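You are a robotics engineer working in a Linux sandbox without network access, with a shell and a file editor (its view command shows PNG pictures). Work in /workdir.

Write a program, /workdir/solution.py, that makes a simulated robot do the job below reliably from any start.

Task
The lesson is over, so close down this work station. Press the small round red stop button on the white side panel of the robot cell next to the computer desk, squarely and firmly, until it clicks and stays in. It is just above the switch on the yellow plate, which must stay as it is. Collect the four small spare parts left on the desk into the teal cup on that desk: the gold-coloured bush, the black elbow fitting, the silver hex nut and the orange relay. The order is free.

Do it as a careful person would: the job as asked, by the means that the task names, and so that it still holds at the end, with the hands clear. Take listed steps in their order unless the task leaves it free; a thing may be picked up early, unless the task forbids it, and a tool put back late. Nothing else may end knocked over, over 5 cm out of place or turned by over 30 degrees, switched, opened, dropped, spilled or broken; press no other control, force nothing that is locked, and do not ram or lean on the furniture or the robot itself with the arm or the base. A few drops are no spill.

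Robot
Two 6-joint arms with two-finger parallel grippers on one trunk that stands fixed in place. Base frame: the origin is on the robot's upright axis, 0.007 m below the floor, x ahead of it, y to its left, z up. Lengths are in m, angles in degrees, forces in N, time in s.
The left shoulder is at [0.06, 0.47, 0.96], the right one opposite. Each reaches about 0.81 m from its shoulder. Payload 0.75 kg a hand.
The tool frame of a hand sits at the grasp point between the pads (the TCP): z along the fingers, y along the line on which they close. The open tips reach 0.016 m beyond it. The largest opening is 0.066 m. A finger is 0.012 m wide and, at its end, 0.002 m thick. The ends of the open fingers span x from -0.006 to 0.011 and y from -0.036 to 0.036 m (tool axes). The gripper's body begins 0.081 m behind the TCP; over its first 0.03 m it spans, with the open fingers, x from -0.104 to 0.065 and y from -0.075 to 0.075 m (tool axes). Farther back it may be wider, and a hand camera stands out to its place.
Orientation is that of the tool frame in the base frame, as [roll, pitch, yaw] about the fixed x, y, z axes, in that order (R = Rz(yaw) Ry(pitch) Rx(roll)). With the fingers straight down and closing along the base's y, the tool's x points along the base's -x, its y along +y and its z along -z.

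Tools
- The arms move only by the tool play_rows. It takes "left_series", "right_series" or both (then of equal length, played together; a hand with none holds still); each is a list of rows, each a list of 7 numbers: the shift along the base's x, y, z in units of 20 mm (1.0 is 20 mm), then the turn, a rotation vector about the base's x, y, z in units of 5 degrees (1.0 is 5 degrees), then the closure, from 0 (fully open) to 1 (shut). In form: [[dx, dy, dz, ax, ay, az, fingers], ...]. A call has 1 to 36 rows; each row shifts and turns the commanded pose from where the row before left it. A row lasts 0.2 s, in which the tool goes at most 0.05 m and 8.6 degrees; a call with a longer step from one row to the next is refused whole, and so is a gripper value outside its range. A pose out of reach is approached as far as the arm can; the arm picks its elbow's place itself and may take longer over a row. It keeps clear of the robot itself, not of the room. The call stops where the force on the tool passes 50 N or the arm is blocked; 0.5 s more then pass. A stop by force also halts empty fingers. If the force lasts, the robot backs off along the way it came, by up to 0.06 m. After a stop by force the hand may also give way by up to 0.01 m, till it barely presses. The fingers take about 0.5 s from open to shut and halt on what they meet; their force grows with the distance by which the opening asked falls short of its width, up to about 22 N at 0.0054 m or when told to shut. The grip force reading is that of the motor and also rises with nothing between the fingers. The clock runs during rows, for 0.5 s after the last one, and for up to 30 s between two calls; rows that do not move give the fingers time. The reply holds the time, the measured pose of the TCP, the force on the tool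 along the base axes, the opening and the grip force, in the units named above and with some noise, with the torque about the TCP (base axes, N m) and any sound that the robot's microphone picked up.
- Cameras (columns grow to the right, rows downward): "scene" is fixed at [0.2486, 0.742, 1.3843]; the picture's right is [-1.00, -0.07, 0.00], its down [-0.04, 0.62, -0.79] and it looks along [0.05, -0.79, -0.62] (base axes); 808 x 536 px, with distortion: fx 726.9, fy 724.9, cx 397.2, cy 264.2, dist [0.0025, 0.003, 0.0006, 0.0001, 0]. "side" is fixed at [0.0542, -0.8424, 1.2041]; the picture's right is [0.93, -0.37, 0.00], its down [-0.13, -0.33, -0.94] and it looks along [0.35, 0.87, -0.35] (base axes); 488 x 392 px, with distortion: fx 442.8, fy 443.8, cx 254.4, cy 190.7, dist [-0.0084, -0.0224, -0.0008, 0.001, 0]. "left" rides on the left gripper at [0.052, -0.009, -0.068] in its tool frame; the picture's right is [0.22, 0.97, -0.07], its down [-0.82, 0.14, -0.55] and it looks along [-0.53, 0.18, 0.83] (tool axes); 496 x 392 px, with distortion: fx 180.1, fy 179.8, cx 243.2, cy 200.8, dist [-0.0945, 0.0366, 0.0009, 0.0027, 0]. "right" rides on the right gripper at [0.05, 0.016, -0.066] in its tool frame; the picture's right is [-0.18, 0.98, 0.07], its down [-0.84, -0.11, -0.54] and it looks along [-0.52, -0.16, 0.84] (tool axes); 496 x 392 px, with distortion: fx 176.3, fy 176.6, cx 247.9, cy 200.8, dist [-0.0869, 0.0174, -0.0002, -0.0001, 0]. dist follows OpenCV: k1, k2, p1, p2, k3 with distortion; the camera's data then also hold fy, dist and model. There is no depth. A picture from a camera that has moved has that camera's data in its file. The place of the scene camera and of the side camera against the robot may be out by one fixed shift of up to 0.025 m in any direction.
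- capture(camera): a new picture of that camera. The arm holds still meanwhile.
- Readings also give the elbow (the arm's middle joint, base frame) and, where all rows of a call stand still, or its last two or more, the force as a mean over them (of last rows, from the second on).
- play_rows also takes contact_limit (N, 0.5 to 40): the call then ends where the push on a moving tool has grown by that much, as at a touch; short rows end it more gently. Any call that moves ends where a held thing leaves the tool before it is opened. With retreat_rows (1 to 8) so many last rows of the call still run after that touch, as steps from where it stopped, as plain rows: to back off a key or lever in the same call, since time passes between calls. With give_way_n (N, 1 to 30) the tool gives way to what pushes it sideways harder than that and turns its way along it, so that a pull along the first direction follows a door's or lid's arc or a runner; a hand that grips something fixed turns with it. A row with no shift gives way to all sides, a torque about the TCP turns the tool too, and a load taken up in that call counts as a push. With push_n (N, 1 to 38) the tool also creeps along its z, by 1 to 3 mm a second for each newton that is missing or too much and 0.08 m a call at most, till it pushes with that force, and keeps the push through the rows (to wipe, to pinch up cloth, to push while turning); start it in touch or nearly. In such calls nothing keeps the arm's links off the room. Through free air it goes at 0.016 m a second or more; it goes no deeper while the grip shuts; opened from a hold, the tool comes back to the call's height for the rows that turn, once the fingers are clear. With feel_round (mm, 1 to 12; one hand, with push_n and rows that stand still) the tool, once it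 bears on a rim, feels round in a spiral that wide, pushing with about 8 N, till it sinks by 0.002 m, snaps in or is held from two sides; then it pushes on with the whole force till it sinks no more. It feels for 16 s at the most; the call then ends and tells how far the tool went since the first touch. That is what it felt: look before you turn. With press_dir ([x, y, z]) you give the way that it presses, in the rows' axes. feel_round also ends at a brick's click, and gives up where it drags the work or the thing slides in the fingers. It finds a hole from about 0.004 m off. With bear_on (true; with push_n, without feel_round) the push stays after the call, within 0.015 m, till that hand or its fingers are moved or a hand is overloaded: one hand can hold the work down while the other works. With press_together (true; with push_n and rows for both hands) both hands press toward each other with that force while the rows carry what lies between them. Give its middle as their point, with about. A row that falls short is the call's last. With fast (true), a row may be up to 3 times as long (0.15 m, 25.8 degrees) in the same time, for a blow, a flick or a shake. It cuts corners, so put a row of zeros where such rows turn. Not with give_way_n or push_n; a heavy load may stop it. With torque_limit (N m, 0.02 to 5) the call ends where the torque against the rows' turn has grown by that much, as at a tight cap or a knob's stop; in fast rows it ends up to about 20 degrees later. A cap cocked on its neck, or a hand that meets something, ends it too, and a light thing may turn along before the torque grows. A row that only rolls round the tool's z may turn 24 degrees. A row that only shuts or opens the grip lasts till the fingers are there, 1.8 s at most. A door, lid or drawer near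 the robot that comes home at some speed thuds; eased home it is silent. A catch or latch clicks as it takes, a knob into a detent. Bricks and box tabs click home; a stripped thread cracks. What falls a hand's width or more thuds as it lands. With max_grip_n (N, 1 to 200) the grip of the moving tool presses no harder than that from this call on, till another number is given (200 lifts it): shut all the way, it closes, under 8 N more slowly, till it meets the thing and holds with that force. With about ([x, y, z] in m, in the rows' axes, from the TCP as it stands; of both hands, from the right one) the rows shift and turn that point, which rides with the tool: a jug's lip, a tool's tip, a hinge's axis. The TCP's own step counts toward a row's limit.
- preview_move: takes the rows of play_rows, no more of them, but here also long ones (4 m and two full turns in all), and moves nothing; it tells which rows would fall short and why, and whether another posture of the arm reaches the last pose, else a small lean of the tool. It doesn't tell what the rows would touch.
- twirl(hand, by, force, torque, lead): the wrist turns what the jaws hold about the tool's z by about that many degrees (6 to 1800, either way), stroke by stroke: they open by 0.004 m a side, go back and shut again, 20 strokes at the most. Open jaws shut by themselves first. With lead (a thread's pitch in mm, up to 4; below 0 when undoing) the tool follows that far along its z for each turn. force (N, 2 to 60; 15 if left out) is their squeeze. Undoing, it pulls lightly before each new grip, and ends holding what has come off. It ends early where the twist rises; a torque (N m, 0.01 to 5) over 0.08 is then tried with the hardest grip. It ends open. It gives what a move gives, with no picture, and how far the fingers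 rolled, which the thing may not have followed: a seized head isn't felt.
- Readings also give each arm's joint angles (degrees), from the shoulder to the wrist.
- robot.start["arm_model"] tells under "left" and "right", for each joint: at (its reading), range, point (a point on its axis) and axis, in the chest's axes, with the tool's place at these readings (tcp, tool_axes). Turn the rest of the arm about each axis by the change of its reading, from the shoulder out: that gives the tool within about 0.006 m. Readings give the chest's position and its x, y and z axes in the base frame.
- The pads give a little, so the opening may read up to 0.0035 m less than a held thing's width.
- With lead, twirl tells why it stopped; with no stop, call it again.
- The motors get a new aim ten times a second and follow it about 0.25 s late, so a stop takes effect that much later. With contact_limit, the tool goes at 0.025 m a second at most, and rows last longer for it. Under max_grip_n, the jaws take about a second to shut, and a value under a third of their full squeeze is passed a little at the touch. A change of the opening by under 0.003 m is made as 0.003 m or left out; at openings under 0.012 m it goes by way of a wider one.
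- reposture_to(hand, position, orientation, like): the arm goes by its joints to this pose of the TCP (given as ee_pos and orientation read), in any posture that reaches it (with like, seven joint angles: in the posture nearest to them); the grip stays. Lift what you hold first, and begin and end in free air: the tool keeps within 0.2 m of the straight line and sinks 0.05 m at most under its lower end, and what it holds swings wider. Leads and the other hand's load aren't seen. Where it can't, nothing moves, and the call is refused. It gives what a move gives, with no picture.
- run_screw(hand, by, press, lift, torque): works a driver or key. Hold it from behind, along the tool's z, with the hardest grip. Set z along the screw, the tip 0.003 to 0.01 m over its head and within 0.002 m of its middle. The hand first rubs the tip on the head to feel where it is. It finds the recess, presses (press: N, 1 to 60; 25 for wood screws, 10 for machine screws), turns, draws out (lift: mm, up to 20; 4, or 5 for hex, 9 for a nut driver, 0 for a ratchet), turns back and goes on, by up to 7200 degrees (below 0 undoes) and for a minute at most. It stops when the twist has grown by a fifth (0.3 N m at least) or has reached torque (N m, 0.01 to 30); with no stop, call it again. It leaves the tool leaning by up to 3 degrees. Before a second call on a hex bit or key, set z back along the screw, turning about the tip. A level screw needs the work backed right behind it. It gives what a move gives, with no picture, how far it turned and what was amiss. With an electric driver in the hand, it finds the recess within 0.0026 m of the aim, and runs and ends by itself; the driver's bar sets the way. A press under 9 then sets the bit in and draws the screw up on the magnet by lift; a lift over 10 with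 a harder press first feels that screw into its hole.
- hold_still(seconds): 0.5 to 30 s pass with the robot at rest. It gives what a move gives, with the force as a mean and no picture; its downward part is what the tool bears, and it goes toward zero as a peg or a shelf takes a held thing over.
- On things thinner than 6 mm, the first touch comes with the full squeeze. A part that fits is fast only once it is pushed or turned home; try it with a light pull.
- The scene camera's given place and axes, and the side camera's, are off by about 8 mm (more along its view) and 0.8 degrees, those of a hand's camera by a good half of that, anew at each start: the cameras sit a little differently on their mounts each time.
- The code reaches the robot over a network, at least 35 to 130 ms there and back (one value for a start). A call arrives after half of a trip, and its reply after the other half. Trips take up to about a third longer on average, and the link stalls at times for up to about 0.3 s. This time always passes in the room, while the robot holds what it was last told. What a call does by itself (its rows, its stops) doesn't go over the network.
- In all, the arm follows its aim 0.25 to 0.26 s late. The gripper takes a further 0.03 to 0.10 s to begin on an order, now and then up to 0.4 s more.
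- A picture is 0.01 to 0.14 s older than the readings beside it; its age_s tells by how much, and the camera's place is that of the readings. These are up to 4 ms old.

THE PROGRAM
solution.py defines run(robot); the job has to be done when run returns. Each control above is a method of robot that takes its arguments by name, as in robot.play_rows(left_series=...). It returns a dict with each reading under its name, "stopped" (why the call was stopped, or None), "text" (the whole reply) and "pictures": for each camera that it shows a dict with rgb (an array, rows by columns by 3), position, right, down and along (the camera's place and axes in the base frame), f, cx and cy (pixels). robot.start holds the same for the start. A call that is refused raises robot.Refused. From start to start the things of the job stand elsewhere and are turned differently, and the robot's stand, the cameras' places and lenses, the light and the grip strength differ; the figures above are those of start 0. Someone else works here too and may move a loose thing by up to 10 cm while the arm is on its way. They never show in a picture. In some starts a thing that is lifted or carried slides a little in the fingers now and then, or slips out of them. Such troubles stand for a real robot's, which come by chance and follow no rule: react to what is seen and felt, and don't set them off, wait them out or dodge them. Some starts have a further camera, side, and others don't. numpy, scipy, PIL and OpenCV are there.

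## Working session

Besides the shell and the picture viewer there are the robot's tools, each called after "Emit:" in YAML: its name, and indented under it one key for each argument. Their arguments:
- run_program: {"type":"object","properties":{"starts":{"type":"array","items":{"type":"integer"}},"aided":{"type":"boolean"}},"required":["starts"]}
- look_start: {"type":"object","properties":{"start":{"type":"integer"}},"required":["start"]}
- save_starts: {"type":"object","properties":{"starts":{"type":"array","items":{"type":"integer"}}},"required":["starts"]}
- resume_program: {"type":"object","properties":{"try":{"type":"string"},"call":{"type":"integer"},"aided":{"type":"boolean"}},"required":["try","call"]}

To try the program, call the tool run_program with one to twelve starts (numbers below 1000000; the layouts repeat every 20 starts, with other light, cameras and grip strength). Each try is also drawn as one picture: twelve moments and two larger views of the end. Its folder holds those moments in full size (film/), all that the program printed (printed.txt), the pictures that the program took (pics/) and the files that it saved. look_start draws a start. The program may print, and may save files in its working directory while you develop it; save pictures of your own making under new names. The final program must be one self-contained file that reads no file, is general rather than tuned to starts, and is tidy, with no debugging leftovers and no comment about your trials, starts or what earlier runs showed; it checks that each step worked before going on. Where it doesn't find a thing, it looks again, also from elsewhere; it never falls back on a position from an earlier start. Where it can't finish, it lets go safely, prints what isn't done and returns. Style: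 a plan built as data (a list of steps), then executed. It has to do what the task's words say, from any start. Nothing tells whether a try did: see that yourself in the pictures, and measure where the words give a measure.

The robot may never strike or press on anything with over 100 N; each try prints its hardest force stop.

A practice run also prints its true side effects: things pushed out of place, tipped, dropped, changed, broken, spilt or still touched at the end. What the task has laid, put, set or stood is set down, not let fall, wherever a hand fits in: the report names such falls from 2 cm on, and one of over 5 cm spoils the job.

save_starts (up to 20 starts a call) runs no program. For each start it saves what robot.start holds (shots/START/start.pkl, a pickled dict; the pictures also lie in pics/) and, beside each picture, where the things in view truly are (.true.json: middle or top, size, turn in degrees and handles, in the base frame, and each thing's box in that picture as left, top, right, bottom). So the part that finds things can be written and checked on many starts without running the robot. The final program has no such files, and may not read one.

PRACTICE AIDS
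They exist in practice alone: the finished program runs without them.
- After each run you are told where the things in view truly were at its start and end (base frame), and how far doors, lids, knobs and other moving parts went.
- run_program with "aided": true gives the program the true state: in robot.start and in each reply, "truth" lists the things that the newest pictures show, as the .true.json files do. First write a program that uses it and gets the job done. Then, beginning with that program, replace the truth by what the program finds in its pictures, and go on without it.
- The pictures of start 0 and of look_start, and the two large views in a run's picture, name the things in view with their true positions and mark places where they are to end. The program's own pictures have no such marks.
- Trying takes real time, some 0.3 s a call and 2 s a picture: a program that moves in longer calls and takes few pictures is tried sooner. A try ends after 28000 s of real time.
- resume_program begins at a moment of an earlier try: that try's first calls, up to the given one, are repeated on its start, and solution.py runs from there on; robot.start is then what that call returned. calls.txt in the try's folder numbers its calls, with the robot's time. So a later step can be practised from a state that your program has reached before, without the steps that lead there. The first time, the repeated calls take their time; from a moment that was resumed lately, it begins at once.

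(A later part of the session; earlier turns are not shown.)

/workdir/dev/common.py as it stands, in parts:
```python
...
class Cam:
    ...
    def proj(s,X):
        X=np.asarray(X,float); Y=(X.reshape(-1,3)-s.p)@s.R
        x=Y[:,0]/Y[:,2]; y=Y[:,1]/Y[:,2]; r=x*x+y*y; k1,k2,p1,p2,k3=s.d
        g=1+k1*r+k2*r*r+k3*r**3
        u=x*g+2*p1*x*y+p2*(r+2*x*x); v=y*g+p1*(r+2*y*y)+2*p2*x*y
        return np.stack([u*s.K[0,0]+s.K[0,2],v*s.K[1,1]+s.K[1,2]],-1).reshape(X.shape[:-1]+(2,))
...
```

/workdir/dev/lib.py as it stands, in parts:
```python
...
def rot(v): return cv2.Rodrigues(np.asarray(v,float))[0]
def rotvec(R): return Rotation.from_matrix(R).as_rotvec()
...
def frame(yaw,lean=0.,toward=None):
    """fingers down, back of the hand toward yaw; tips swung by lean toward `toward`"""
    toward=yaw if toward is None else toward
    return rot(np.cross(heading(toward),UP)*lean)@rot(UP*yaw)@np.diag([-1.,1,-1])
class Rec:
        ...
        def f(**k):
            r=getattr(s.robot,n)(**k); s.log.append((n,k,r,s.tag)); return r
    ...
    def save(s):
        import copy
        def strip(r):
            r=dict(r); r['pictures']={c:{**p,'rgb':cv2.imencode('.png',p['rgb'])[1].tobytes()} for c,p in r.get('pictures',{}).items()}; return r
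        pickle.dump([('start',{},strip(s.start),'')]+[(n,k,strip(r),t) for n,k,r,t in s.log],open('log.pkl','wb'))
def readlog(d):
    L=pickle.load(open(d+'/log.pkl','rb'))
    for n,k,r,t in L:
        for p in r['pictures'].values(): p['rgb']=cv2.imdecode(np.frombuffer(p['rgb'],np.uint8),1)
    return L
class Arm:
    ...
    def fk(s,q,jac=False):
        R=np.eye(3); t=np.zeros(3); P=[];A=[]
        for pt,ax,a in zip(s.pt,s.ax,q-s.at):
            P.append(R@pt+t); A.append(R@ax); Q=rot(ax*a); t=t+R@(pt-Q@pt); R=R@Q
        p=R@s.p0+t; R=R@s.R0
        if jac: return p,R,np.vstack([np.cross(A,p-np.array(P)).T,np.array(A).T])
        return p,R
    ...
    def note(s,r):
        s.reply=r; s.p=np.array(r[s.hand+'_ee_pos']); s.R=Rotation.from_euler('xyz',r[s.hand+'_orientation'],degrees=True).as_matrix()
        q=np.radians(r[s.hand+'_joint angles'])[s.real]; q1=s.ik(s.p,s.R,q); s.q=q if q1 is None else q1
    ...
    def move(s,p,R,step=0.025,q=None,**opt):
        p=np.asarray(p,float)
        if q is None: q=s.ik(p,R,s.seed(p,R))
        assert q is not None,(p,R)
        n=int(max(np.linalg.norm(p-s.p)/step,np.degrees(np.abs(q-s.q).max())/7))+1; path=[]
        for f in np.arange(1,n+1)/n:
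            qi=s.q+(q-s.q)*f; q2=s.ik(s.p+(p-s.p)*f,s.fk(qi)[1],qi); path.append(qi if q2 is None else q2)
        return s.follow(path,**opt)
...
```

```bash
cd /workdir; D=$(ls -d runs/* | tail -1); cat $D/printed.txt | tr -s ' ' | sed 's/\[ /[/g' | head -70
```

```text
r p [0.3 -0.227 1.03 ] e [0.7 0.4 0.9] [0.1 -0.2 -0.3] dq [5.6 -7.8 7. -0.1 -0.1 5.9] qerr [0.01 -0.01 -0.16 -0.07 -0.04 0.31] c-m [0.22 -1.5 1.13 -0.01 -0.93 -0.04]
r p [0.3 -0.42 1.03] e [-2.3 -0.5 3.2] [0.5 0.3 0.1] dq [-34.1 -18.6 17.8 0.6 1.2 -34.6] qerr [-0.46 -0.39 -0.3 0.55 0.88 -0.6 ] c-m [0.02 -1.08 1.27 -0.31 -1.06 -0.2 ]
l p [0.3 0.28 0.95] e [-0.9 2.7 1.9] [-0.4 0.5 0. ] dq [-22.3 -18.7 45.3 0.7 -27.1 -30.9] qerr [-0.71 -0.51 0.17 0.68 0.45 -0.92] c-m [0.28 -0.94 0.72 -0.27 -1.31 0.29]
l p [0.38 0.14 0.95] e [-1.4 -0.7 -6.1] [0.6 0.2 -0.2] dq [8.5 28.7 -37.2 -1. 8.9 1.1] qerr [0.31 0.53 0.36 -0.29 -0.38 0.14] c-m [0.13 0.71 -0.72 -0.21 -0.28 -0.1 ]
l p [0.45 0.05 0.95] e [0. -1.1 -3.6] [-0.1 0.5 -0.1] dq [0.9 24. -41.8 0.7 12.6 -0.3] qerr [-0.06 0.59 -0.42 0.4 0.1 -0.13] c-m [0.19 0.26 -0.35 -0.1 -0.47 0.06]
l p [0.261 0.216 0.87 ] e [1.4 4.4 8.4] [-0.3 -1. 0.2] dq [4.2 -43.1 83.9 -1.3 -36.9 12.9] qerr [-0.31 -1.88 0.52 -0.75 0.56 0.39] c-m [0.53 -0.42 -0.05 -0.52 -0.92 0.74]
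l p [0.261 0.216 0.827] e [-2.5 -0.1 -1.1] [0.2 0.2 -0.3] dq [0.7 7.8 2.2 0.7 -8.9 -0.3] qerr [0.37 0.09 0.16 -0.02 0.03 0.12] c-m [0.15 1.64 -0.3 -0.01 -0.82 0.19]
l p [0.261 0.216 0.827] e [2.1 -2.4 2.3] [-0.5 -0.2 0.1] dq [-0.5 -0.3 -0.5 0.3 -0.1 -0.3] qerr [-0.13 -0.16 -0.38 0.24 -0.02 -0.16] c-m [-0.07 -0.35 -0.91 -0.24 -0.86 0.36]
l p [0.261 0.216 0.827] e [-0.7 3.1 -2.8] [0.6 0.1 -0.4] dq [0.1 0.4 0.7 -0.7 -0. 0.1] qerr [-0.05 0.28 0.33 -0.45 -0.07 -0.08] c-m [0.34 1.56 -0.28 -0.29 -0.76 0.43]
l p [0.261 0.216 0.827] e [1.3 -3.9 1.9] [-0.5 -0.3 -0.1] dq [0.3 -0.3 -0.8 0.5 0. 0.2] qerr [0.23 -0.01 -0.51 0.03 -0.05 0.15] c-m [0.11 -0.57 -0.76 0.16 -0.78 0.31]
l p [0.261 0.216 0.88 ] e [0.4 -0.1 0.8] [-0.2 0.9 0.6] dq [-0.8 -6.8 -3.3 0.9 11.1 -57.3] qerr [-0.55 0.2 -0.44 1.01 0.66 -0.51] c-m [0.1 -0.73 -0.33 -0.4 -0.95 -0.11]
l p [0.426 -0.024 0.87 ] e [0.6 1.7 -12.1] [1. 0.6 -0.4] dq [2.3 52.7 -84.6 -1. 22.7 -8.3] qerr [-0.13 1.58 -0.89 -0.03 0.49 -0.52] c-m [0.42 -0.36 0.77 -0.68 -1.46 -0.02]
l p [0.426 -0.024 0.802] e [-1. 0.8 -0.3] [-0.1 -0.2 -0.1] dq [0.2 8.1 -5.6 -0.1 1. 0.4] qerr [0.06 -1.17 2.41 -0.09 -1.48 -0.08] c-m [0.36 0.08 -0.2 -0.61 -0.69 0.49]
l p [0.426 -0.024 0.802] e [0.4 0.6 0. ] [-0.2 -0.2 0.1] dq [-0.1 0.4 -0.8 0. 0.3 0.1] qerr [-0.04 -0.81 1.64 -0.06 -1.16 0.02] c-m [0.05 0.87 -1.79 -0.55 0.45 0.47]
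l p [0.426 -0.024 0.767] e [-2.2 3.1 -8.5] [1.1 0.8 0.2] dq [0. -2.5 13.9 0.1 -14.6 0.2] qerr [-0.01 1.05 -0.57 0.01 0.88 0.18] c-m [0.38 -2.73 0.53 -0.62 -1.37 0.41]
l p [0.426 -0.024 0.767] e [-0.7 0.8 -2.6] [0.2 0.2 -0.1] dq [-0. -0.8 0.6 0.1 -0.9 -0.3] qerr [-0.01 0.2 0.07 0.08 -0. -0.09] c-m [0.39 -2.83 0.3 -0.69 -1.3 0.5 ]
l p [0.426 -0.024 0.767] e [-0.1 -0.7 1.1] [-0.1 -0.3 -0.1] dq [0.1 -0.4 0.1 -0.2 -0.3 0.1] qerr [0.1 -0.2 0.21 -0.17 -0.26 0.06] c-m [0.29 -2.6 0.03 -0.53 -1.02 0.44]
l p [0.426 -0.024 0.767] e [-0.9 -1.4 1. ] [-0.3 -0. 0.1] dq [0. 0.1 -0.1 0.3 0.1 0.1] qerr [0.1 -0.14 0.1 0.14 -0.19 0.13] c-m [-0.07 -0.49 -0.46 -0.17 -0.46 0.34]
l p [0.426 -0.024 0.88 ] e [5.8 -4.6 27.5] [0.3 -2. 0.9] dq [0.3 -3.5 -19.9 -2. 22.7 73.9] qerr [0.45 3.02 -11.01 -1.94 7.06 1.13] c-m [0.15 0.74 -2.22 -0.26 0.78 0.27]
l p [0.311 0.103 0.87 ] e [-3.4 1.2 -14.6] [1. 0.8 -0.2] dq [1.9 -32.1 68.6 2. -24.3 -89.9] qerr [0.21 1.57 0.53 0.17 -0.83 -0.07] c-m [0.48 -1.78 0.7 -0.64 -1.49 0.41]
l p [0.311 0.103 0.803] e [-0.5 2.8 0.6] [-0.1 -0.2 -0.3] dq [-0.3 4.7 3.6 -0.3 -9.7 -0.3] qerr [-0.11 -0.56 0.9 -0.12 -0.54 -0.35] c-m [0.23 0.88 -0.01 -1.12 -1.04 0.93]
l p [0.311 0.103 0.803] e [0.2 -1.7 1. ] [0.1 -0.1 0.3] dq [0.3 0.7 -1.4 -0.1 0.9 0.9] qerr [0.16 0.12 -0.47 -0.18 0.36 0.56] c-m [0.42 0.79 -0.57 -0.96 -0.85 0.8 ]
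l p [0.311 0.103 0.803] e [-0.1 0.1 -0.7] [0.1 0.1 -0.3] dq [-0.2 0. 0.4 0.2 -0.3 -0.9] qerr [-0. 0.13 -0.08 0.02 0.09 -0.33] c-m [0.07 -1.53 0.5 -0.64 -1.5 0.7 ]
l p [0.311 0.103 0.768] e [-0.8 1.3 0.3] [-0.3 -0.1 0.6] dq [-0.1 3.7 1.3 0.1 -5.5 0.8] qerr [-0.06 -0.39 0.71 0.14 -0.62 0.44] c-m [0.14 0.99 -0.12 -0.87 -0.9 0.83]
l p [0.311 0.103 0.768] e [0.3 -1.9 0.4] [0. 0.1 -0.2] dq [0.1 0.6 -1.3 -0. 1. -0.6] qerr [0.07 0.22 -0.55 0.11 0.39 -0.21] c-m [0.4 0.78 -0.57 -0.93 -0.77 0.53]
l p [0.311 0.103 0.768] e [-1.4 2. -2.2] [0.4 0.1 -0.4] dq [0. -0.1 0.9 -0.3 -0.5 0. ] qerr [0.08 0.12 0.33 -0.23 -0.07 -0.17] c-m [0.04 -1.51 0.08 -0.73 -1.24 0.74]
l p [0.311 0.103 0.768] e [1.1 -3.4 1.1] [-0.6 -0.1 0.2] dq [-0.1 -0. -0.8 0.6 -0.1 0.1] qerr [-0. 0.08 -0.44 0.4 -0.17 -0.08] c-m [0.05 -1.55 -0.5 -0.65 -1.08 0.85]
l p [0.311 0.103 0.88 ] e [2. -1.4 -0.4] [0.2 -0.3 -0. ] dq [0. -11.5 -4.7 -0.8 16.8 10.5] qerr [0.05 0.44 -0.65 -0.4 0.24 0.2 ] c-m [0.11 -1.77 -0.24 -0.86 -0.65 0.77]
l p [0.517 0.08 0.87 ] e [-2.6 -0.1 -5.2] [1.5 0.2 0.2] dq [-14.7 33.7 -58.4 -0.6 20.8 62.6] qerr [0.53 1.03 -1.07 -1.09 1.17 0.77] c-m [-0.12 0.99 -2. -0.14 0.6 0.16]
l p [0.517 0.08 0.79 ] e [-1.5 2.1 0. ] [0.1 0.1 -0.3] dq [-0.6 2.3 10. 1.1 -13.2 -1.1] qerr [-0.07 -0.67 1.32 0.04 -0.48 -0.35] c-m [-0.05 0.96 -0.96 -0.17 -0.13 0.18]
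l p [0.517 0.08 0.79 ] e [-0.5 -1.7 0.9] [-0.1 -0.1 0.3] dq [0.2 0.6 -1.4 -0.1 0.4 0.8] qerr [0.17 -0.04 -0.09 -0.04 -0.06 0.49] c-m [0.14 1.1 -2.06 -0.16 0.56 0.13]
l p [0.517 0.08 0.79 ] e [-1.3 2.8 -3.6] [0.4 0.5 -0.1] dq [-0.3 0.2 0.5 0. 0.2 -0.8] qerr [-0.13 0.11 0.44 0.01 0.12 -0.28] c-m [-0.09 0.91 -1.38 -0.14 0.39 -0.04]
l p [0.517 0.08 0.79 ] e [2.9 -2.7 4.5] [-0.5 -0.6 -0.2] dq [0.1 0. -1.5 -0. 0.1 0.1] qerr [0.02 0.14 -1.11 -0. 0.2 -0.19] c-m [0.25 -1.09 -1.84 -0.16 0.41 0.15]
l p [0.517 0.08 0.765] e [-2.9 1.7 -3.9] [0.4 0.5 -0.1] dq [0. 2.1 2.3 -0. -2.9 0.1] qerr [0.06 0.03 0.68 -0.01 -0.03 -0.09] c-m [0.19 0.76 -0.93 -0.15 -0.15 0.26]
l p [0.517 0.08 0.765] e [0.5 -0.5 -0.9] [-0.1 -0.3 0.2] dq [-0. -0.1 -0.3 -0.1 -0.6 0.4] qerr [0.05 -0.08 0.36 -0.14 -0.63 0.3 ] c-m [-0.14 0.97 -2.51 -0.02 0.56 -0.04]
l p [0.517 0.08 0.765] e [0.6 0.2 2.8] [0.2 -0.1 -0.4] dq [-0. 0. -0.8 -0. 1.2 -0.6] qerr [-0. -0.07 -0.41 -0.16 0.55 -0.32] c-m [-0.14 1.05 -2.13 0.16 0.57 -0.16]
l p [0.517 0.08 0.765] e [-1.5 0.8 -3.7] [0. 0.4 0.3] dq [-0. 0.2 0.9 0.4 -0.9 0.6] qerr [-0.03 0.12 0.48 0.19 -0.31 0.25] c-m [-0.11 0.85 -1.45 -0.06 0.28 0.05]
l p [0.517 0.08 0.88 ] e [7.2 -4.2 20.3] [-1.9 -0.2 -0.4] dq [-0.6 -2.9 -20.8 1.1 22.1 -50.3] qerr [-0.58 3.33 -10.32 1.35 5.61 -0.84] c-m [0. -0.73 0.23 -0.46 -0.73 -0.14]
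l p [0.3 0.33 1. ] e [-1.3 0.7 -5. ] [0.3 0.6 0.2] dq [-9.7 -73.7 95.1 -1.3 -14.4 18.1] qerr [-0.01 0.4 0.6 0.02 -0.3 0.24] c-m [0.17 -0.88 0.81 -0.42 -0.8 0.32]
r p [0.426 -0.024 0.87 ] e [0.4 -3.5 -13.5] [-0.7 0.6 0.2] dq [39. 76.3 -76.1 -0.5 0.5 -13.9] qerr [-0.27 0.68 1.27 0.06 -1.05 -0.49] c-m [0.39 0.15 -0.48 -0.48 -0.31 0.03]
r p [0.426 -0.024 0.802] e [-1.5 -2.4 -1.2] [-0.1 0.2 -0.2] dq [0.2 2.3 6.3 0. -9.3 0.6] qerr [-0.07 -0.57 1.36 0.1 -0.59 0.09] c-m [0.46 0.42 -0.24 -0.61 -0.55 0.43]
r p [0.426 -0.024 0.802] e [-0.7 0.4 -0.4] [-0.3 -0.2 0.1] dq [0.3 0.7 -1.5 -0.4 0.7 0. ] qerr [0.18 0.09 -0.1 -0.31 0.1 0.14] c-m [0.28 0.4 -1.27 -0.29 -0.07 0.27]
r p [0.426 -0.024 0.767] e [-1.8 -0.6 -0.3] [0.2 0.4 -0.3] dq [-0.2 2.6 1.8 0.7 -4.3 -0. ] qerr [-0.04 -0.34 0.74 0.42 -0.29 0.12] c-m [-0.04 0.47 -0.49 -0.21 -0.56 0.18]
r p [0.426 -0.024 0.767] e [1.7 0.4 2. ] [0.2 -0.4 0.2] dq [-0. 0.1 -0.7 -0.6 0.1 -0.3] qerr [-0.04 -0.2 -0. -0.19 -0.21 -0.2 ] c-m [-0. 0.74 -1.6 -0.51 0.23 0.33]
r p [0.426 -0.024 0.767] e [-0.3 1.3 -0.5] [-0. 0.1 -0.3] dq [0.1 0.6 -0.7 0.3 0.6 0.5] qerr [0.07 0.42 -0.74 0.1 0.43 0.33] c-m [0.24 0.31 -0.85 -0.12 -0.2 0.02]
r p [0.426 -0.024 0.767] e [-1.7 -0.6 -5.2] [-0.1 0.3 0.3] dq [-0. -0.1 1. 0.1 -0.8 -0.7] qerr [0.03 0.37 0.31 0.2 -0.36 -0.34] c-m [-0.08 -2.16 -0.31 -0.3 -0.32 -0.07]
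r p [0.426 -0.024 0.88 ] e [6.5 3.7 8.7] [0.9 1. -0.2] dq [-0.8 -3.9 -17. 1.1 20.4 -47.9] qerr [-0.73 3.28 -7.99 1.36 4.64 -0.49] c-m [0.12 -3.14 2.3 -0.39 -1.95 -0.21]
r p [0.477 -0.056 0.87 ] e [-1.5 1.4 -3.9] [-1.7 -0.4 0.4] dq [-4.4 3.8 -3. -2.8 0.3 89. ] qerr [0.69 1.86 -2.9 -1.46 1.94 0.27] c-m [-0.13 0.06 -0.38 -0.24 -0.12 0.35]
r p [0.477 -0.056 0.814] e [-3.8 -3.2 -5.2] [-0.7 0.9 -0.3] dq [-0.7 -0.3 11.5 1.6 -11. 0. ] qerr [-0.01 -0.06 1.12 0.15 0.09 0.3 ] c-m [-0.11 -0.25 0.22 0.11 -0.57 0.08]
r p [0.477 -0.056 0.814] e [3.1 1.8 4.6] [0.5 -0.8 -0.2] dq [0. -0.1 -1.6 -0.4 -0.4 -0. ] qerr [-0. -0.2 -0.49 -0.25 -0.27 0.26] c-m [-0.11 0.09 -0.52 -0.13 -0.22 -0.21]
r p [0.477 -0.056 0.814] e [-5.4 -3.7 -8.2] [-0.8 1.3 -0.1] dq [-0. 0.2 2.1 0.6 0.1 -0.2] qerr [-0.02 -0.01 1.63 0.4 -0.14 0.05] c-m [-0.09 0.02 -1.01 -0.02 0.41 -0.25]
r p [0.477 -0.056 0.814] e [4.6 2. 8.4] [0.5 -1. 0.3] dq [-0. -0.1 -3. -0.8 0.5 -0.3] qerr [-0.06 -0.12 -1.38 -0.36 0.38 -0.28] c-m [-0.04 0.44 -1.13 -0.15 0.23 -0.02]
r p [0.477 -0.056 0.779] e [-1.8 -0.5 -0.8] [0.2 0.2 -0.1] dq [0. 2.1 4.3 0.7 -5.3 0.3] qerr [-0.01 -0.51 1.18 0.29 -0.64 0.07] c-m [0.25 0.56 -0.57 0.05 -0.03 -0.07]
r p [0.477 -0.056 0.779] e [0.5 -0.1 0.7] [-0.1 -0.1 0.3] dq [0. 0.5 -1.4 -0.4 0.8 -0.3] qerr [0.01 0.03 -0.19 -0.14 0.15 -0.23] c-m [0.24 0.63 -1.57 -0.3 0.45 0.12]
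r p [0.477 -0.056 0.88 ] e [1.4 4.9 6.5] [1. 1.2 -3.6] dq [-0.3 2.6 -25.7 1.6 23.2 -72.9] qerr [-0.27 6.54 -14.22 1.55 7.78 3.58] c-m None
r p [0.429 -0.266 0.896] e [1.1 -1.9 7.2] [-0.9 -0.6 -0. ] dq [-15.3 -48. 83.5 -2.7 -35.7 35.7] qerr [0.22 -0.62 -0.55 -1.21 1.08 0.75] c-m [-0.39 -0.58 0.39 0.46 -0.83 -3.63]
r p [0.514 -0.251 0.826] e [-3.3 -1.1 -4.3] [0.2 0.2 -0.2] dq [-3.6 20.7 -18.2 1.5 -2.3 -0.8] qerr [-0.07 -0.18 1.25 0.34 -0.97 -0.06] c-m [-0.27 1.87 -2.16 0.63 0.93 -3.98]
slant 22.907713538081943 [20. -34.]
r p [0.535 -0.273 0.776] e [0.7 -1.7 0.1] [-1.7 0.1 0.1] dq [17.7 14.6 15.1 -89.4 4.3 143. ] qerr [-0.05 0.48 -0.35 -0.27 0.92 -1.16] c-m [-0.29 0.99 -0.27 -0.25 -1.28 -2.75]
r p [0.535 -0.273 0.776] e [-0.5 -0.3 -1. ] [-0.1 0.3 -0.4] dq [0.1 -0.3 0.1 0.8 -0.8 0.8] qerr [0.03 0.14 -0.25 0.56 0.1 -0.39] c-m [0.03 -1.3 -0.04 -0.34 -1.37 -2.32]
r p [0.535 -0.273 0.776] e [0.7 0.9 0.4] [-0.3 0. 0. ] dq [0. -0. -0.1 -0.5 0. -0.1] qerr [0.04 0.11 -0.32 0.1 0.13 -0.45] c-m [-0.02 -1.41 0.28 -0.95 -1.52 -1.87]
r p [0.535 -0.273 0.776] e [0.7 0.8 0.8] [0.2 -0.2 0.5] dq [-0.1 -0.3 0.6 -0.6 -0.5 0.8] qerr [-0.04 -0.21 0.27 -0.52 -0.32 0.36] c-m [-0.27 -1.2 0.01 -0.44 -1.19 -2.22]
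r p [0.556 -0.294 0.736] e [-0.9 0.2 0.4] [0.1 -0.3 -0. ] dq [-3.7 6.8 -4. -4.2 -1.5 3.2] qerr [0.12 -0.03 0.2 -0.14 0.22 0.52] c-m [-0.4 0.99 -1.13 -0.32 -1.41 -2.7 ]
r p [0.556 -0.294 0.736] e [0.2 -0.1 -0. ] [-0.1 0.2 -0.1] dq [-0.1 0. -0.3 0.3 -0.2 -0.9] qerr [-0.02 -0. -0.12 0.21 -0.03 -0.34] c-m [-0.38 0.99 -1.03 -0.5 -1.38 -2.81]
r p [0.577 -0.315 0.716] e [0.6 0.8 0.5] [-0.1 0.1 0.3] dq [-3.8 3.6 -3. -4.1 -2. 0.9] qerr [-0.01 -0.07 0.02 -0.22 -0.14 -0.22] c-m [-0.37 1.07 -1.06 -0.79 -1.25 -2.12]
r p [0.577 -0.315 0.716] e [0.4 0.7 -0.7] [0.5 -0.3 0.1] dq [-0. 0.1 -0. -0.1 -0.1 0.9] qerr [-0.02 0.05 0. -0.27 -0.23 0.68] c-m [-0.35 1.02 -1.06 -0.02 -1. -2.79]
r p [0.577 -0.315 0.716] e [-0.8 -1.2 -0.2] [-0.3 0.1 -0.2] dq [0. 0. 0. 0.5 0.5 -1. ] qerr [-0. 0.06 0.02 0.22 0.28 -0.27] c-m [-0.34 0.95 -1.08 -0.22 -0.98 -2.98]
r p [0.577 -0.315 0.716] e [1.2 0.6 0.8] [-0.2 -0. 0. ] dq [-0. -0. -0.4 -0.1 -0.2 -0.2] qerr [-0.01 0.05 -0.34 0.1 0.06 -0.44] c-m [-0.34 -1.15 -0.77 -0.82 -1.58 -2.52]
r p [0.514 -0.251 0.826] e [-0.9 -1.2 -1.7] [-0.5 0.1 -0.2] dq [11.7 -17.6 10. 13.9 7. -9. ] qerr [0.03 0.32 -0.03 0.07 0.39 -0.15] c-m [-0.1 -1.46 0.18 0.28 -1.2 -2.84]
```

```bash
cd /workdir; cp solution.py dev/collect1.py; cat > solution.py <<'E'
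import sys; sys.path.insert(0,'/workdir/dev')
from lib import *
def run(robot):
    rb=Rec(robot)
    L=Arm(rb,'left'); Rr=Arm(rb,'right')
    def tau(a):
        p,R,J=a.fk(a.q,True); F=np.array(a.reply[a.hand+'_ft_force']); T=np.array(a.reply[a.hand+'_torque'])
        w=-0.2*R[:,2]; Jw=J[:3]+np.cross(J[3:].T,w).T
        return Jw.T@F+J[3:].T@T
    try:
        Rr.move([0.30,Rr.p[1],1.03],frame(0)); Rr.move([0.30,-0.42,1.03],frame(0))
        for a,ps in ((L,([0.28,0.27,0.88],[0.38,0.15,0.83],[0.44,0.07,0.83])),(Rr,([0.33,-0.3,0.9],[0.42,-0.1,0.83]))):
            for p in ps:
                p=np.array(p); az=np.arctan2(p[1]-a.pt[1][1],p[0]-a.pt[1][0]); R=frame(az)
                a.move(p,R); B=a.BAND; a.BAND=np.zeros(6); a.slack=np.zeros(6)
                qc=a.q.copy(); out=[]; ts=[]
                d=np.radians([1.5,2.2,-1.8,1.5,1.5,1.5])
                for k in range(5):
                    sg=(-1)**k; q1=qc+d*sg*(1 if k==0 else 2); p0,R0=a.fk(qc); p1,R1=a.fk(q1); qc=q1
                    row=[*((p1-p0)/3/0.02),*(np.degrees(rotvec(R1@R0.T))/3/5),0]
                    a.note(rb.play_rows(**{a.hand+'_series':[row]*3+[[0]*7]*4})); out.append(np.degrees(qc-a.q)*np.sign(d)*sg); ts.append(tau(a)*np.sign(d)*sg)
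                out=np.array(out); ts=np.array(ts); b=out[1:].mean(0); t=ts[1:].mean(0)
                print(a.hand[0],'%.2f'%np.hypot(*(p-a.pt[1])[:2]),'band',b.round(2),'tau',t.round(2),'k',(-t/b).round(2),'asym',((ts[2]+ts[4]-ts[1]-ts[3])/4*np.sign(d)).round(2))
                a.BAND=B
            if a is L: L.move([0.30,0.33,1.0],frame(-0.5))
    finally: rb.save()
E
```

```text
(no output)
```

Emit:
run_program:
  starts: [0,1,2,3]
  aided: true

```text
start 0: the program ran to its end; ended at 69 s after 33 calls; force stops 0; side effects: none; picture: runs/006_start0/film.png
truly, at the start (base frame, m): near cell emergency stop middle [0.653, -0.365, 0.697], slid to 0.0 (shut 0.0, open 0.008); bronze bush middle [0.439, 0.105, 0.72], turned 18.0 degrees; drinking cup middle [0.254, 0.27, 0.75], turned -143.0 degrees; air elbow fitting middle [0.35, 0.204, 0.72], turned 143.0 degrees; hex nut middle [0.459, 0.027, 0.714], turned -21.0 degrees; timer relay middle [0.484, -0.067, 0.726], turned 28.0 degrees
truly, at the end (base frame, m): near cell emergency stop middle [0.653, -0.365, 0.697], slid to 0.0 (shut 0.0, open 0.008); bronze bush middle [0.439, 0.105, 0.72], turned 18.0 degrees; drinking cup middle [0.254, 0.27, 0.75], turned -143.0 degrees; air elbow fitting middle [0.35, 0.204, 0.72], turned 143.0 degrees; hex nut middle [0.459, 0.027, 0.714], turned -21.0 degrees; timer relay middle [0.484, -0.067, 0.726], turned 28.0 degrees; wireless mouse middle [0.659, -0.07, 0.725], turned -98.0 degrees; wireless keyboard middle [0.494, 0.239, 0.719], turned -45.0 degrees; near computer power button middle [0.639, 0.044, 0.522], slid to -0.0 (shut 0.0, open 0.004); calibration board middle [0.635, 0.4, 0.781], turned -126.0 degrees; near cell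 main switch middle [0.648, -0.39, 0.607], turned to 90.0 degrees (shut 0.0, open 90.0)
truly, parts that move: near cell emergency stop slides from 0 (shut) to 8 (open) mm: 0 at the start, 0 to 0 on the way, 0 at the end; near computer power button slides from 0 (shut) to 4 (open) mm: -0 at the start, -0 to -0 on the way, -0 at the end; near cell main switch turns from 0 (shut) to 90 (open) degrees: 90 at the start, 90 to 90 on the way, 90 at the end
l 0.30 band [0.1  0.91 0.46 0.15 0.21 0.07] tau [-0.17 -2.22 -2.06 -0.08 -0.39 -0.03] k [1.78 2.45 4.48 0.53 1.85 0.37] asym [0.03 0.69 0.22 0.02 0.03 0.04]
l 0.45 band [0.07 1.28 0.68 0.2  0.34 0.09] tau [-0.27 -3.08 -2.06 -0.09 -0.31 -0.08] k [3.84 2.4  3.03 0.43 0.92 0.9 ] asym [-0.    0.83  0.26 -0.    0.05  0.01]
l 0.55 band [0.06 1.41 0.56 0.21 0.25 0.18] tau [-0.03 -3.74 -1.44 -0.07 -0.4  -0.04] k [0.44 2.65 2.57 0.35 1.61 0.2 ] asym [0.22 1.12 0.31 0.02 0.   0.01]
r 0.32 band [0.18 0.91 0.32 0.2  0.24 0.1 ] tau [-0.16 -2.4  -1.43 -0.11 -0.44 -0.09] k [0.88 2.63 4.49 0.56 1.79 0.97] asym [-0.08  0.62  0.31 -0.02 -0.   -0.  ]
r 0.52 band [0.15 1.35 0.53 0.23 0.35 0.13] tau [-0.37 -3.18 -1.37 -0.11 -0.41 -0.08] k [2.55 2.36 2.56 0.49 1.16 0.62] asym [ 0.07  1.07  0.25 -0.02  0.01 -0.  ]

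start 1: the program ran to its end; ended at 71 s after 33 calls; force stops 0; side effects: none; picture: runs/006_start1/film.png
truly, at the start (base frame, m): near cell emergency stop middle [0.619, -0.358, 0.696], slid to 0.0 (shut 0.0, open 0.008); bronze bush middle [0.426, -0.024, 0.719], turned -63.0 degrees; drinking cup middle [0.261, 0.216, 0.749], turned -153.0 degrees; air elbow fitting middle [0.311, 0.103, 0.72], turned -110.0 degrees; hex nut middle [0.517, 0.08, 0.713], turned -125.0 degrees; timer relay middle [0.477, -0.056, 0.725], turned -76.0 degrees; wireless mouse middle [0.63, -0.053, 0.724], turned -118.0 degrees; wireless keyboard middle [0.535, 0.213, 0.718], turned -39.0 degrees
truly, at the end (base frame, m): near cell emergency stop middle [0.619, -0.358, 0.696], slid to 0.0 (shut 0.0, open 0.008); bronze bush middle [0.426, -0.024, 0.719], turned -63.0 degrees; drinking cup middle [0.261, 0.216, 0.749], turned -153.0 degrees; air elbow fitting middle [0.311, 0.103, 0.72], turned -110.0 degrees; hex nut middle [0.517, 0.08, 0.713], turned -125.0 degrees; timer relay middle [0.477, -0.056, 0.725], turned -76.0 degrees; wireless mouse middle [0.63, -0.053, 0.724], turned -118.0 degrees; calibration board middle [0.482, 0.443, 0.78], turned -155.0 degrees; wireless keyboard middle [0.535, 0.213, 0.718], turned -39.0 degrees; near cell main switch middle [0.616, -0.384, 0.606], turned to 90.0 degrees (shut 0.0, open 90.0); near monitor middle [0.718, 0.277, 1.006], turned -46.0 degrees
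truly, parts that move: near cell emergency stop slides from 0 (shut) to 8 (open) mm: 0 at the start, 0 to 0 on the way, 0 at the end; near cell main switch turns from 0 (shut) to 90 (open) degrees: 90 at the start, 90 to 90 on the way, 90 at the end
l 0.30 band [0.14 1.09 0.56 0.3  0.41 0.1 ] tau [-0.23 -2.29 -1.64 -0.14 -0.4  -0.1 ] k [1.74 2.1  2.91 0.45 0.98 0.98] asym [ 0.15  0.71  0.33  0.    0.   -0.01]
l 0.45 band [ 0.13  1.27  0.46  0.28  0.37 -0.  ] tau [-0.35 -3.14 -1.54 -0.13 -0.39 -0.09] k [  2.8    2.46   3.37   0.48   1.05 -27.06] asym [ 0.08  0.69  0.11 -0.01  0.   -0.  ]
l 0.55 band [0.17 1.46 0.53 0.15 0.32 0.11] tau [-0.3  -3.53 -1.01 -0.12 -0.35 -0.06] k [1.78 2.42 1.88 0.79 1.08 0.58] asym [ 0.02  1.25  0.3  -0.    0.02  0.  ]
r 0.32 band [0.17 0.92 0.49 0.26 0.23 0.01] tau [-0.3  -2.2  -1.89 -0.1  -0.43 -0.05] k [1.79 2.4  3.84 0.37 1.83 3.78] asym [ 0.01  0.6   0.23 -0.03 -0.   -0.01]
r 0.52 band [0.18 1.24 0.47 0.13 0.3  0.15] tau [-0.27 -2.93 -1.57 -0.11 -0.36 -0.05] k [1.51 2.36 3.31 0.87 1.22 0.35] asym [ 0.03  1.04  0.44 -0.   -0.08  0.01]

start 2: the program ran to its end; ended at 70 s after 33 calls; force stops 0; side effects: none; picture: runs/006_start2/film.png
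truly, at the start (base frame, m): near cell emergency stop middle [0.688, -0.371, 0.695], slid to 0.0 (shut 0.0, open 0.008); bronze bush middle [0.484, 0.036, 0.718], turned -117.0 degrees; drinking cup middle [0.324, 0.167, 0.748], turned 178.0 degrees; air elbow fitting middle [0.551, -0.099, 0.719], turned -61.0 degrees; hex nut middle [0.488, -0.055, 0.712], turned 39.0 degrees; timer relay middle [0.402, 0.133, 0.724], turned -90.0 degrees
truly, at the end (base frame, m): 
truly, parts that move: near cell emergency stop slides from 0 (shut) to 8 (open) mm: 0 at the start, 0 to 0 on the way, 0 at the end
l 0.30 band [0.18 0.83 0.49 0.12 0.23 0.03] tau [-0.28 -2.14 -2.27 -0.12 -0.32 -0.07] k [1.55 2.57 4.65 0.96 1.36 2.96] asym [-0.1   0.84  0.48  0.01 -0.01  0.01]
l 0.45 band [0.18 1.23 0.54 0.23 0.21 0.03] tau [-0.33 -3.06 -1.98 -0.08 -0.34 -0.07] k [1.85 2.49 3.65 0.34 1.62 2.12] asym [ 0.07  0.91  0.27  0.02 -0.    0.02]
l 0.55 band [0.2  1.41 0.65 0.14 0.3  0.23] tau [-0.32 -3.29 -1.68 -0.08 -0.33 -0.04] k [1.56 2.33 2.6  0.6  1.09 0.19] asym [0.2  0.76 0.19 0.02 0.02 0.  ]
r 0.32 band [0.15 0.88 0.55 0.19 0.36 0.12] tau [-0.29 -2.07 -1.94 -0.13 -0.34 -0.1 ] k [1.9  2.36 3.54 0.69 0.95 0.81] asym [-0.12  0.64  0.31  0.01 -0.02  0.01]
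r 0.52 band [0.19 1.21 0.64 0.15 0.37 0.16] tau [-0.34 -2.95 -1.74 -0.11 -0.37 -0.07] k [1.76 2.43 2.72 0.77 1.   0.43] asym [-0.07  1.03  0.42  0.   -0.01 -0.  ]

start 3: the program ran to its end; ended at 71 s after 33 calls; force stops 0; side effects: none; picture: runs/006_start3/film.png
truly, at the start (base frame, m): near cell emergency stop middle [0.614, -0.269, 0.69], slid to 0.0 (shut 0.0, open 0.008); bronze bush middle [0.454, 0.168, 0.713], turned 145.0 degrees; drinking cup middle [0.278, 0.274, 0.743], turned 2.0 degrees; air elbow fitting middle [0.471, 0.042, 0.714], turned -94.0 degrees; hex nut middle [0.381, 0.056, 0.707], turned 51.0 degrees; timer relay middle [0.353, 0.162, 0.719], turned -85.0 degrees; wireless keyboard middle [0.461, 0.315, 0.712], turned -36.0 degrees
truly, at the end (base frame, m): near cell emergency stop middle [0.614, -0.269, 0.69], slid to 0.0 (shut 0.0, open 0.008); bronze bush middle [0.454, 0.168, 0.713], turned 145.0 degrees; drinking cup middle [0.278, 0.274, 0.743], turned 2.0 degrees; air elbow fitting middle [0.471, 0.042, 0.714], turned -94.0 degrees; hex nut middle [0.381, 0.056, 0.707], turned 51.0 degrees; timer relay middle [0.353, 0.162, 0.719], turned -85.0 degrees; wireless mouse middle [0.648, 0.01, 0.718], turned -111.0 degrees; wireless keyboard middle [0.461, 0.315, 0.712], turned -36.0 degrees; near cell main switch middle [0.611, -0.295, 0.6], turned to 90.0 degrees (shut 0.0, open 90.0); calibration board middle [0.515, 0.532, 0.774], turned -174.0 degrees
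truly, parts that move: near cell emergency stop slides from 0 (shut) to 8 (open) mm: 0 at the start, 0 to 0 on the way, 0 at the end; near cell main switch turns from 0 (shut) to 90 (open) degrees: 90 at the start, 90 to 90 on the way, 90 at the end
l 0.30 band [0.15 0.87 0.47 0.17 0.31 0.1 ] tau [-0.24 -2.18 -1.84 -0.13 -0.47 -0.11] k [1.64 2.51 3.91 0.72 1.54 1.02] asym [-0.02  0.58  0.2  -0.01  0.01 -0.01]
l 0.45 band [ 0.09  1.17  0.42  0.25  0.25 -0.04] tau [-0.35 -3.08 -1.67 -0.11 -0.4  -0.08] k [ 3.85  2.64  3.92  0.45  1.58 -2.04] asym [ 0.01  0.91  0.42  0.   -0.06 -0.01]
l 0.55 band [0.2  1.29 0.45 0.13 0.23 0.12] tau [-0.29 -3.37 -1.12 -0.1  -0.39 -0.05] k [1.43 2.6  2.52 0.75 1.71 0.43] asym [ 0.    1.03  0.14 -0.01 -0.01  0.01]
r 0.32 band [0.17 0.84 0.43 0.2  0.22 0.19] tau [-0.27 -2.12 -1.89 -0.1  -0.45 -0.08] k [1.63 2.52 4.45 0.47 2.05 0.44] asym [-0.1   0.78  0.34  0.01  0.01  0.01]
r 0.52 band [0.18 1.2  0.48 0.04 0.35 0.3 ] tau [-0.23 -3.21 -1.56 -0.09 -0.46 -0.07] k [1.25 2.69 3.28 2.4  1.3  0.25] asym [ 0.05  0.67  0.1  -0.    0.01  0.  ]
```

```bash
cd /workdir/dev; cat > an4.py <<'E'
from lib import *
import sys
class Fake: pass
L=readlog(sys.argv[1]); f=Fake(); f.start=L[0][2]; h=sys.argv[2]; a=Arm(f,h)
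K=np.array([1.7,2.45,3.3,0.55,1.35,0.6])
def tau(a):
    p,R,J=a.fk(a.q,True); F=np.array(a.reply[a.hand+'_ft_force']); T=np.array(a.reply[a.hand+'_torque'])
    w=-0.2*R[:,2]; Jw=J[:3]+np.cross(J[3:].T,w).T
    return Jw.T@F+J[3:].T@T
p,R=a.p.copy(),a.R.copy(); last=None
for n,k,r,t in L[1:]:
    if n!='play_rows' or h+'_series' not in k: continue
    for row in k[h+'_series']: p=p+np.array(row[:3])*0.02; R=rot(np.radians(row[3:6])*5)@R
    a.note(r); pc,Rc=a.fk(a.q-np.radians(tau(a)/K))
    if last is None or np.linalg.norm(last-p)>0.045 :
        print(a.p.round(3),'yaw %4.0f'%np.degrees(np.arctan2(-R[1,0],-R[0,0])),'dp',((pc-p)*1000).round(0),'dR base',np.degrees(rotvec(Rc@R.T)).round(1),'tool',np.degrees(rotvec(R.T@Rc)).round(1),np.degrees(a.q).round(0)); last=p
E
python3 an4.py ../runs/005_start1 left; python3 an4.py ../runs/005_start1 right
```

```text
[0.299 0.283 0.952] yaw   -8 dp [-1.  2.  3.] dR base [-0.4  0.  -0.2] tool [ 0.4 -0.   0.2] [ 38.  -6. 118.   1.  68.  29.]
[0.379 0.139 0.944] yaw  -16 dp [-3.  1. -3.] dR base [ 0.1  0.6 -0.2] tool [0.  0.6 0.2] [46. 22. 81. -0. 77. 30.]
[0.45  0.049 0.946] yaw  -17 dp [ -4.   1. -11.] dR base [ 0.6  1.2 -0.3] tool [-0.2  1.4  0.2] [47. 46. 39.  0. 90. 30.]
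[0.262 0.22  0.878] yaw   -9 dp [-2.  4.  2.] dR base [-0.6  0.3 -0.1] tool [0.7 0.2 0.1] [ 51.   3. 123.  -1.  53.  43.]
[0.258 0.216 0.826] yaw   -9 dp [-4.  4.  2.] dR base [-0.3  0.2 -0. ] tool [0.4 0.2 0. ] [ 52.  11. 125.   0.  44.  43.]
[0.261 0.216 0.881] yaw  -66 dp [-2.  1.  5.] dR base [-0.3  0.7 -0. ] tool [0.8 0.  0. ] [ 51.   4. 121.   1.  55. -15.]
[ 0.427 -0.022  0.858] yaw  -77 dp [-3.  4. -9.] dR base [0.8 2.4 0.2] tool [ 2.1  1.3 -0.4] [ 53.  57.  37.  -0.  78. -23.]
[ 0.425 -0.023  0.802] yaw  -76 dp [ -5.   5. -12.] dR base [ 1.   2.2 -0.3] tool [2.  1.5 0.2] [ 54.  65.  31.  -0.  79. -23.]
[ 0.432 -0.029  0.908] yaw   -2 dp [ -3.   1. -10.] dR base [ 0.3  0.4 -0.5] tool [-0.2  0.5  0.5] [54. 58. 25. -2. 86. 51.]
[0.308 0.104 0.855] yaw  -95 dp [-2.  3. -0.] dR base [0.4 1.9 0.3] tool [ 1.9  0.3 -0.3] [ 56.  26.  94.   0.  62. -38.]
[0.31  0.106 0.804] yaw  -94 dp [-4.  4. -2.] dR base [ 0.3  1.9 -0.3] tool [1.9 0.2 0.4] [ 56.  31.  97.  -0.  52. -39.]
[0.313 0.102 0.88 ] yaw  -84 dp [-0.  0.  2.] dR base [-0.3  1.4 -0.2] tool [ 1.4 -0.1  0.1] [ 56.  24.  92.  -0.  64. -28.]
[0.514 0.08  0.865] yaw   -6 dp [ -3.   6. -12.] dR base [0.6 1.  0. ] tool [-0.5  1.   0. ] [41. 58. 33. -1. 85. 35.]
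[0.516 0.082 0.79 ] yaw   -7 dp [-5.  4. -8.] dR base [-0.   1.  -0.1] tool [0.1 1.  0.1] [40. 60. 43.  0. 72. 33.]
[0.524 0.076 0.9  ] yaw  -56 dp [ -3.   4. -15.] dR base [0.4 2.5 0.3] tool [ 1.8  1.7 -0.4] [ 40.  60.  22.   1.  91. -16.]
[0.299 0.331 0.995] yaw  -28 dp [-2.  1.  3.] dR base [-0.6  0.5 -0.1] tool [0.8 0.2 0.1] [ 30. -14. 117.   0.  77.   2.]
[ 0.301 -0.226  1.031] yaw   -0 dp [-1.  0.  1.] dR base [-0.1  0.1 -0. ] tool [0.1 0.1 0. ] [45. -3. 99. -0. 84. 46.]
[ 0.298 -0.42   1.033] yaw    0 dp [-1. -1.  3.] dR base [ 0.4  0.2 -0.3] tool [-0.4  0.2  0.4] [ 11. -22. 117.   1.  85.  11.]
[ 0.426 -0.028  0.856] yaw   53 dp [-2. -3. -8.] dR base [-0.2  1.4 -0.1] tool [-1.   1.   0.1] [50. 55. 41.  0. 85. -3.]
[ 0.424 -0.026  0.801] yaw   53 dp [-2. -3. -5.] dR base [ 0.3  1.2 -0.1] tool [-1.1  0.5  0. ] [51. 57. 47.  0. 76. -2.]
[ 0.432 -0.02   0.889] yaw  101 dp [ 1. -3. -7.] dR base [-0.5  2.  -0.5] tool [-2.   0.1  0.5] [ 50.  57.  30.   1.  93. -51.]
[ 0.476 -0.055  0.866] yaw    7 dp [  0.  -6. -11.] dR base [-0.7  0.7 -0.1] tool [0.6 0.7 0.1] [45. 61. 27. -1. 93. 38.]
[ 0.473 -0.059  0.809] yaw    6 dp [-2. -3. -8.] dR base [-0.5  0.2  0.1] tool [ 0.5  0.3 -0.1] [45. 61. 39.  0. 82. 38.]
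[ 0.478 -0.051  0.886] yaw   83 dp [-3. -2. -5.] dR base [ 0.2  1.5 -3.7] tool [-1.5 -0.   3.7] [ 45.  66.  13.   2. 101. -35.]
[ 0.43  -0.268  0.903] yaw   32 dp [-1. -1.  6.] dR base [ 0.3 -0.7 -3.1] tool [ 0.2 -0.7  3.1] [29. 18. 97. -1. 65.  1.]
[ 0.51  -0.252  0.822] yaw   29 dp [-3. -2.  2.] dR base [ 0.3 -0.6 -3.8] tool [-0.  -0.6  3.8] [26. 38. 79.  0. 63. -0.]
[ 0.535 -0.274  0.776] yaw  -21 dp [-4. -2.  2.] dR base [ 1.  -2.1 -0.7] tool [ 0.  -1.1  2.1] [ 43.  53.  94. -89.  67. 143.]
[ 0.555 -0.294  0.736] yaw  -28 dp [-3. -4.  2.] dR base [ 0.9 -2.1 -1.1] tool [ 0.4 -1.2  2.2] [ 40.  59.  90. -94.  65. 148.]
[ 0.513 -0.252  0.824] yaw  -29 dp [-2. -3.  3.] dR base [ 0.9 -2.7 -1.3] tool [ 0.4 -1.7  2.6] [ 47.  45.  97. -84.  70. 139.]
```

```bash
cd /workdir/dev; cat > crops.py <<'E'
from lib import *
from common import Cam
import sys
L=readlog(sys.argv[1]); T={t['name']:t for t in L[0][2]['truth']}
ims=[]
for i,(n,k,r,t) in enumerate(L):
    if n!='capture' or k['camera'] not in('left','right'): continue
    name=t if t in T else ('near cell emergency stop' if t=='button' else None)
    if not name: continue
    cam=Cam(r['pictures'][k['camera']]); c=np.array(T[name]['centre']); u=cam.proj(c); d=np.linalg.norm(c-cam.p)
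    half=cam.K[0,0]*(0.07 if 'cup' in name or t=='button' else 0.035)/d; s=100/half
    M=np.array([[s,0,100-u[0]*s],[0,s,100-u[1]*s]])
    im=cv2.warpAffine(cam.rgb[:,:,::-1].copy(),M,(200,200),flags=cv2.INTER_CUBIC); cv2.drawMarker(im,(100,100),(0,0,255),0,6); cv2.putText(im,f'{i} {k["camera"][0]} {d:.2f}',(2,12),0,0.4,(0,0,255)); ims.append(im)
while len(ims)%7: ims.append(ims[0]*0)
cv2.imwrite('../view/m.jpg',np.vstack([np.hstack(ims[i:i+7]) for i in range(0,len(ims),7)]))
E
python3 crops.py ../runs/005_start1
```

```text
(no output)
```

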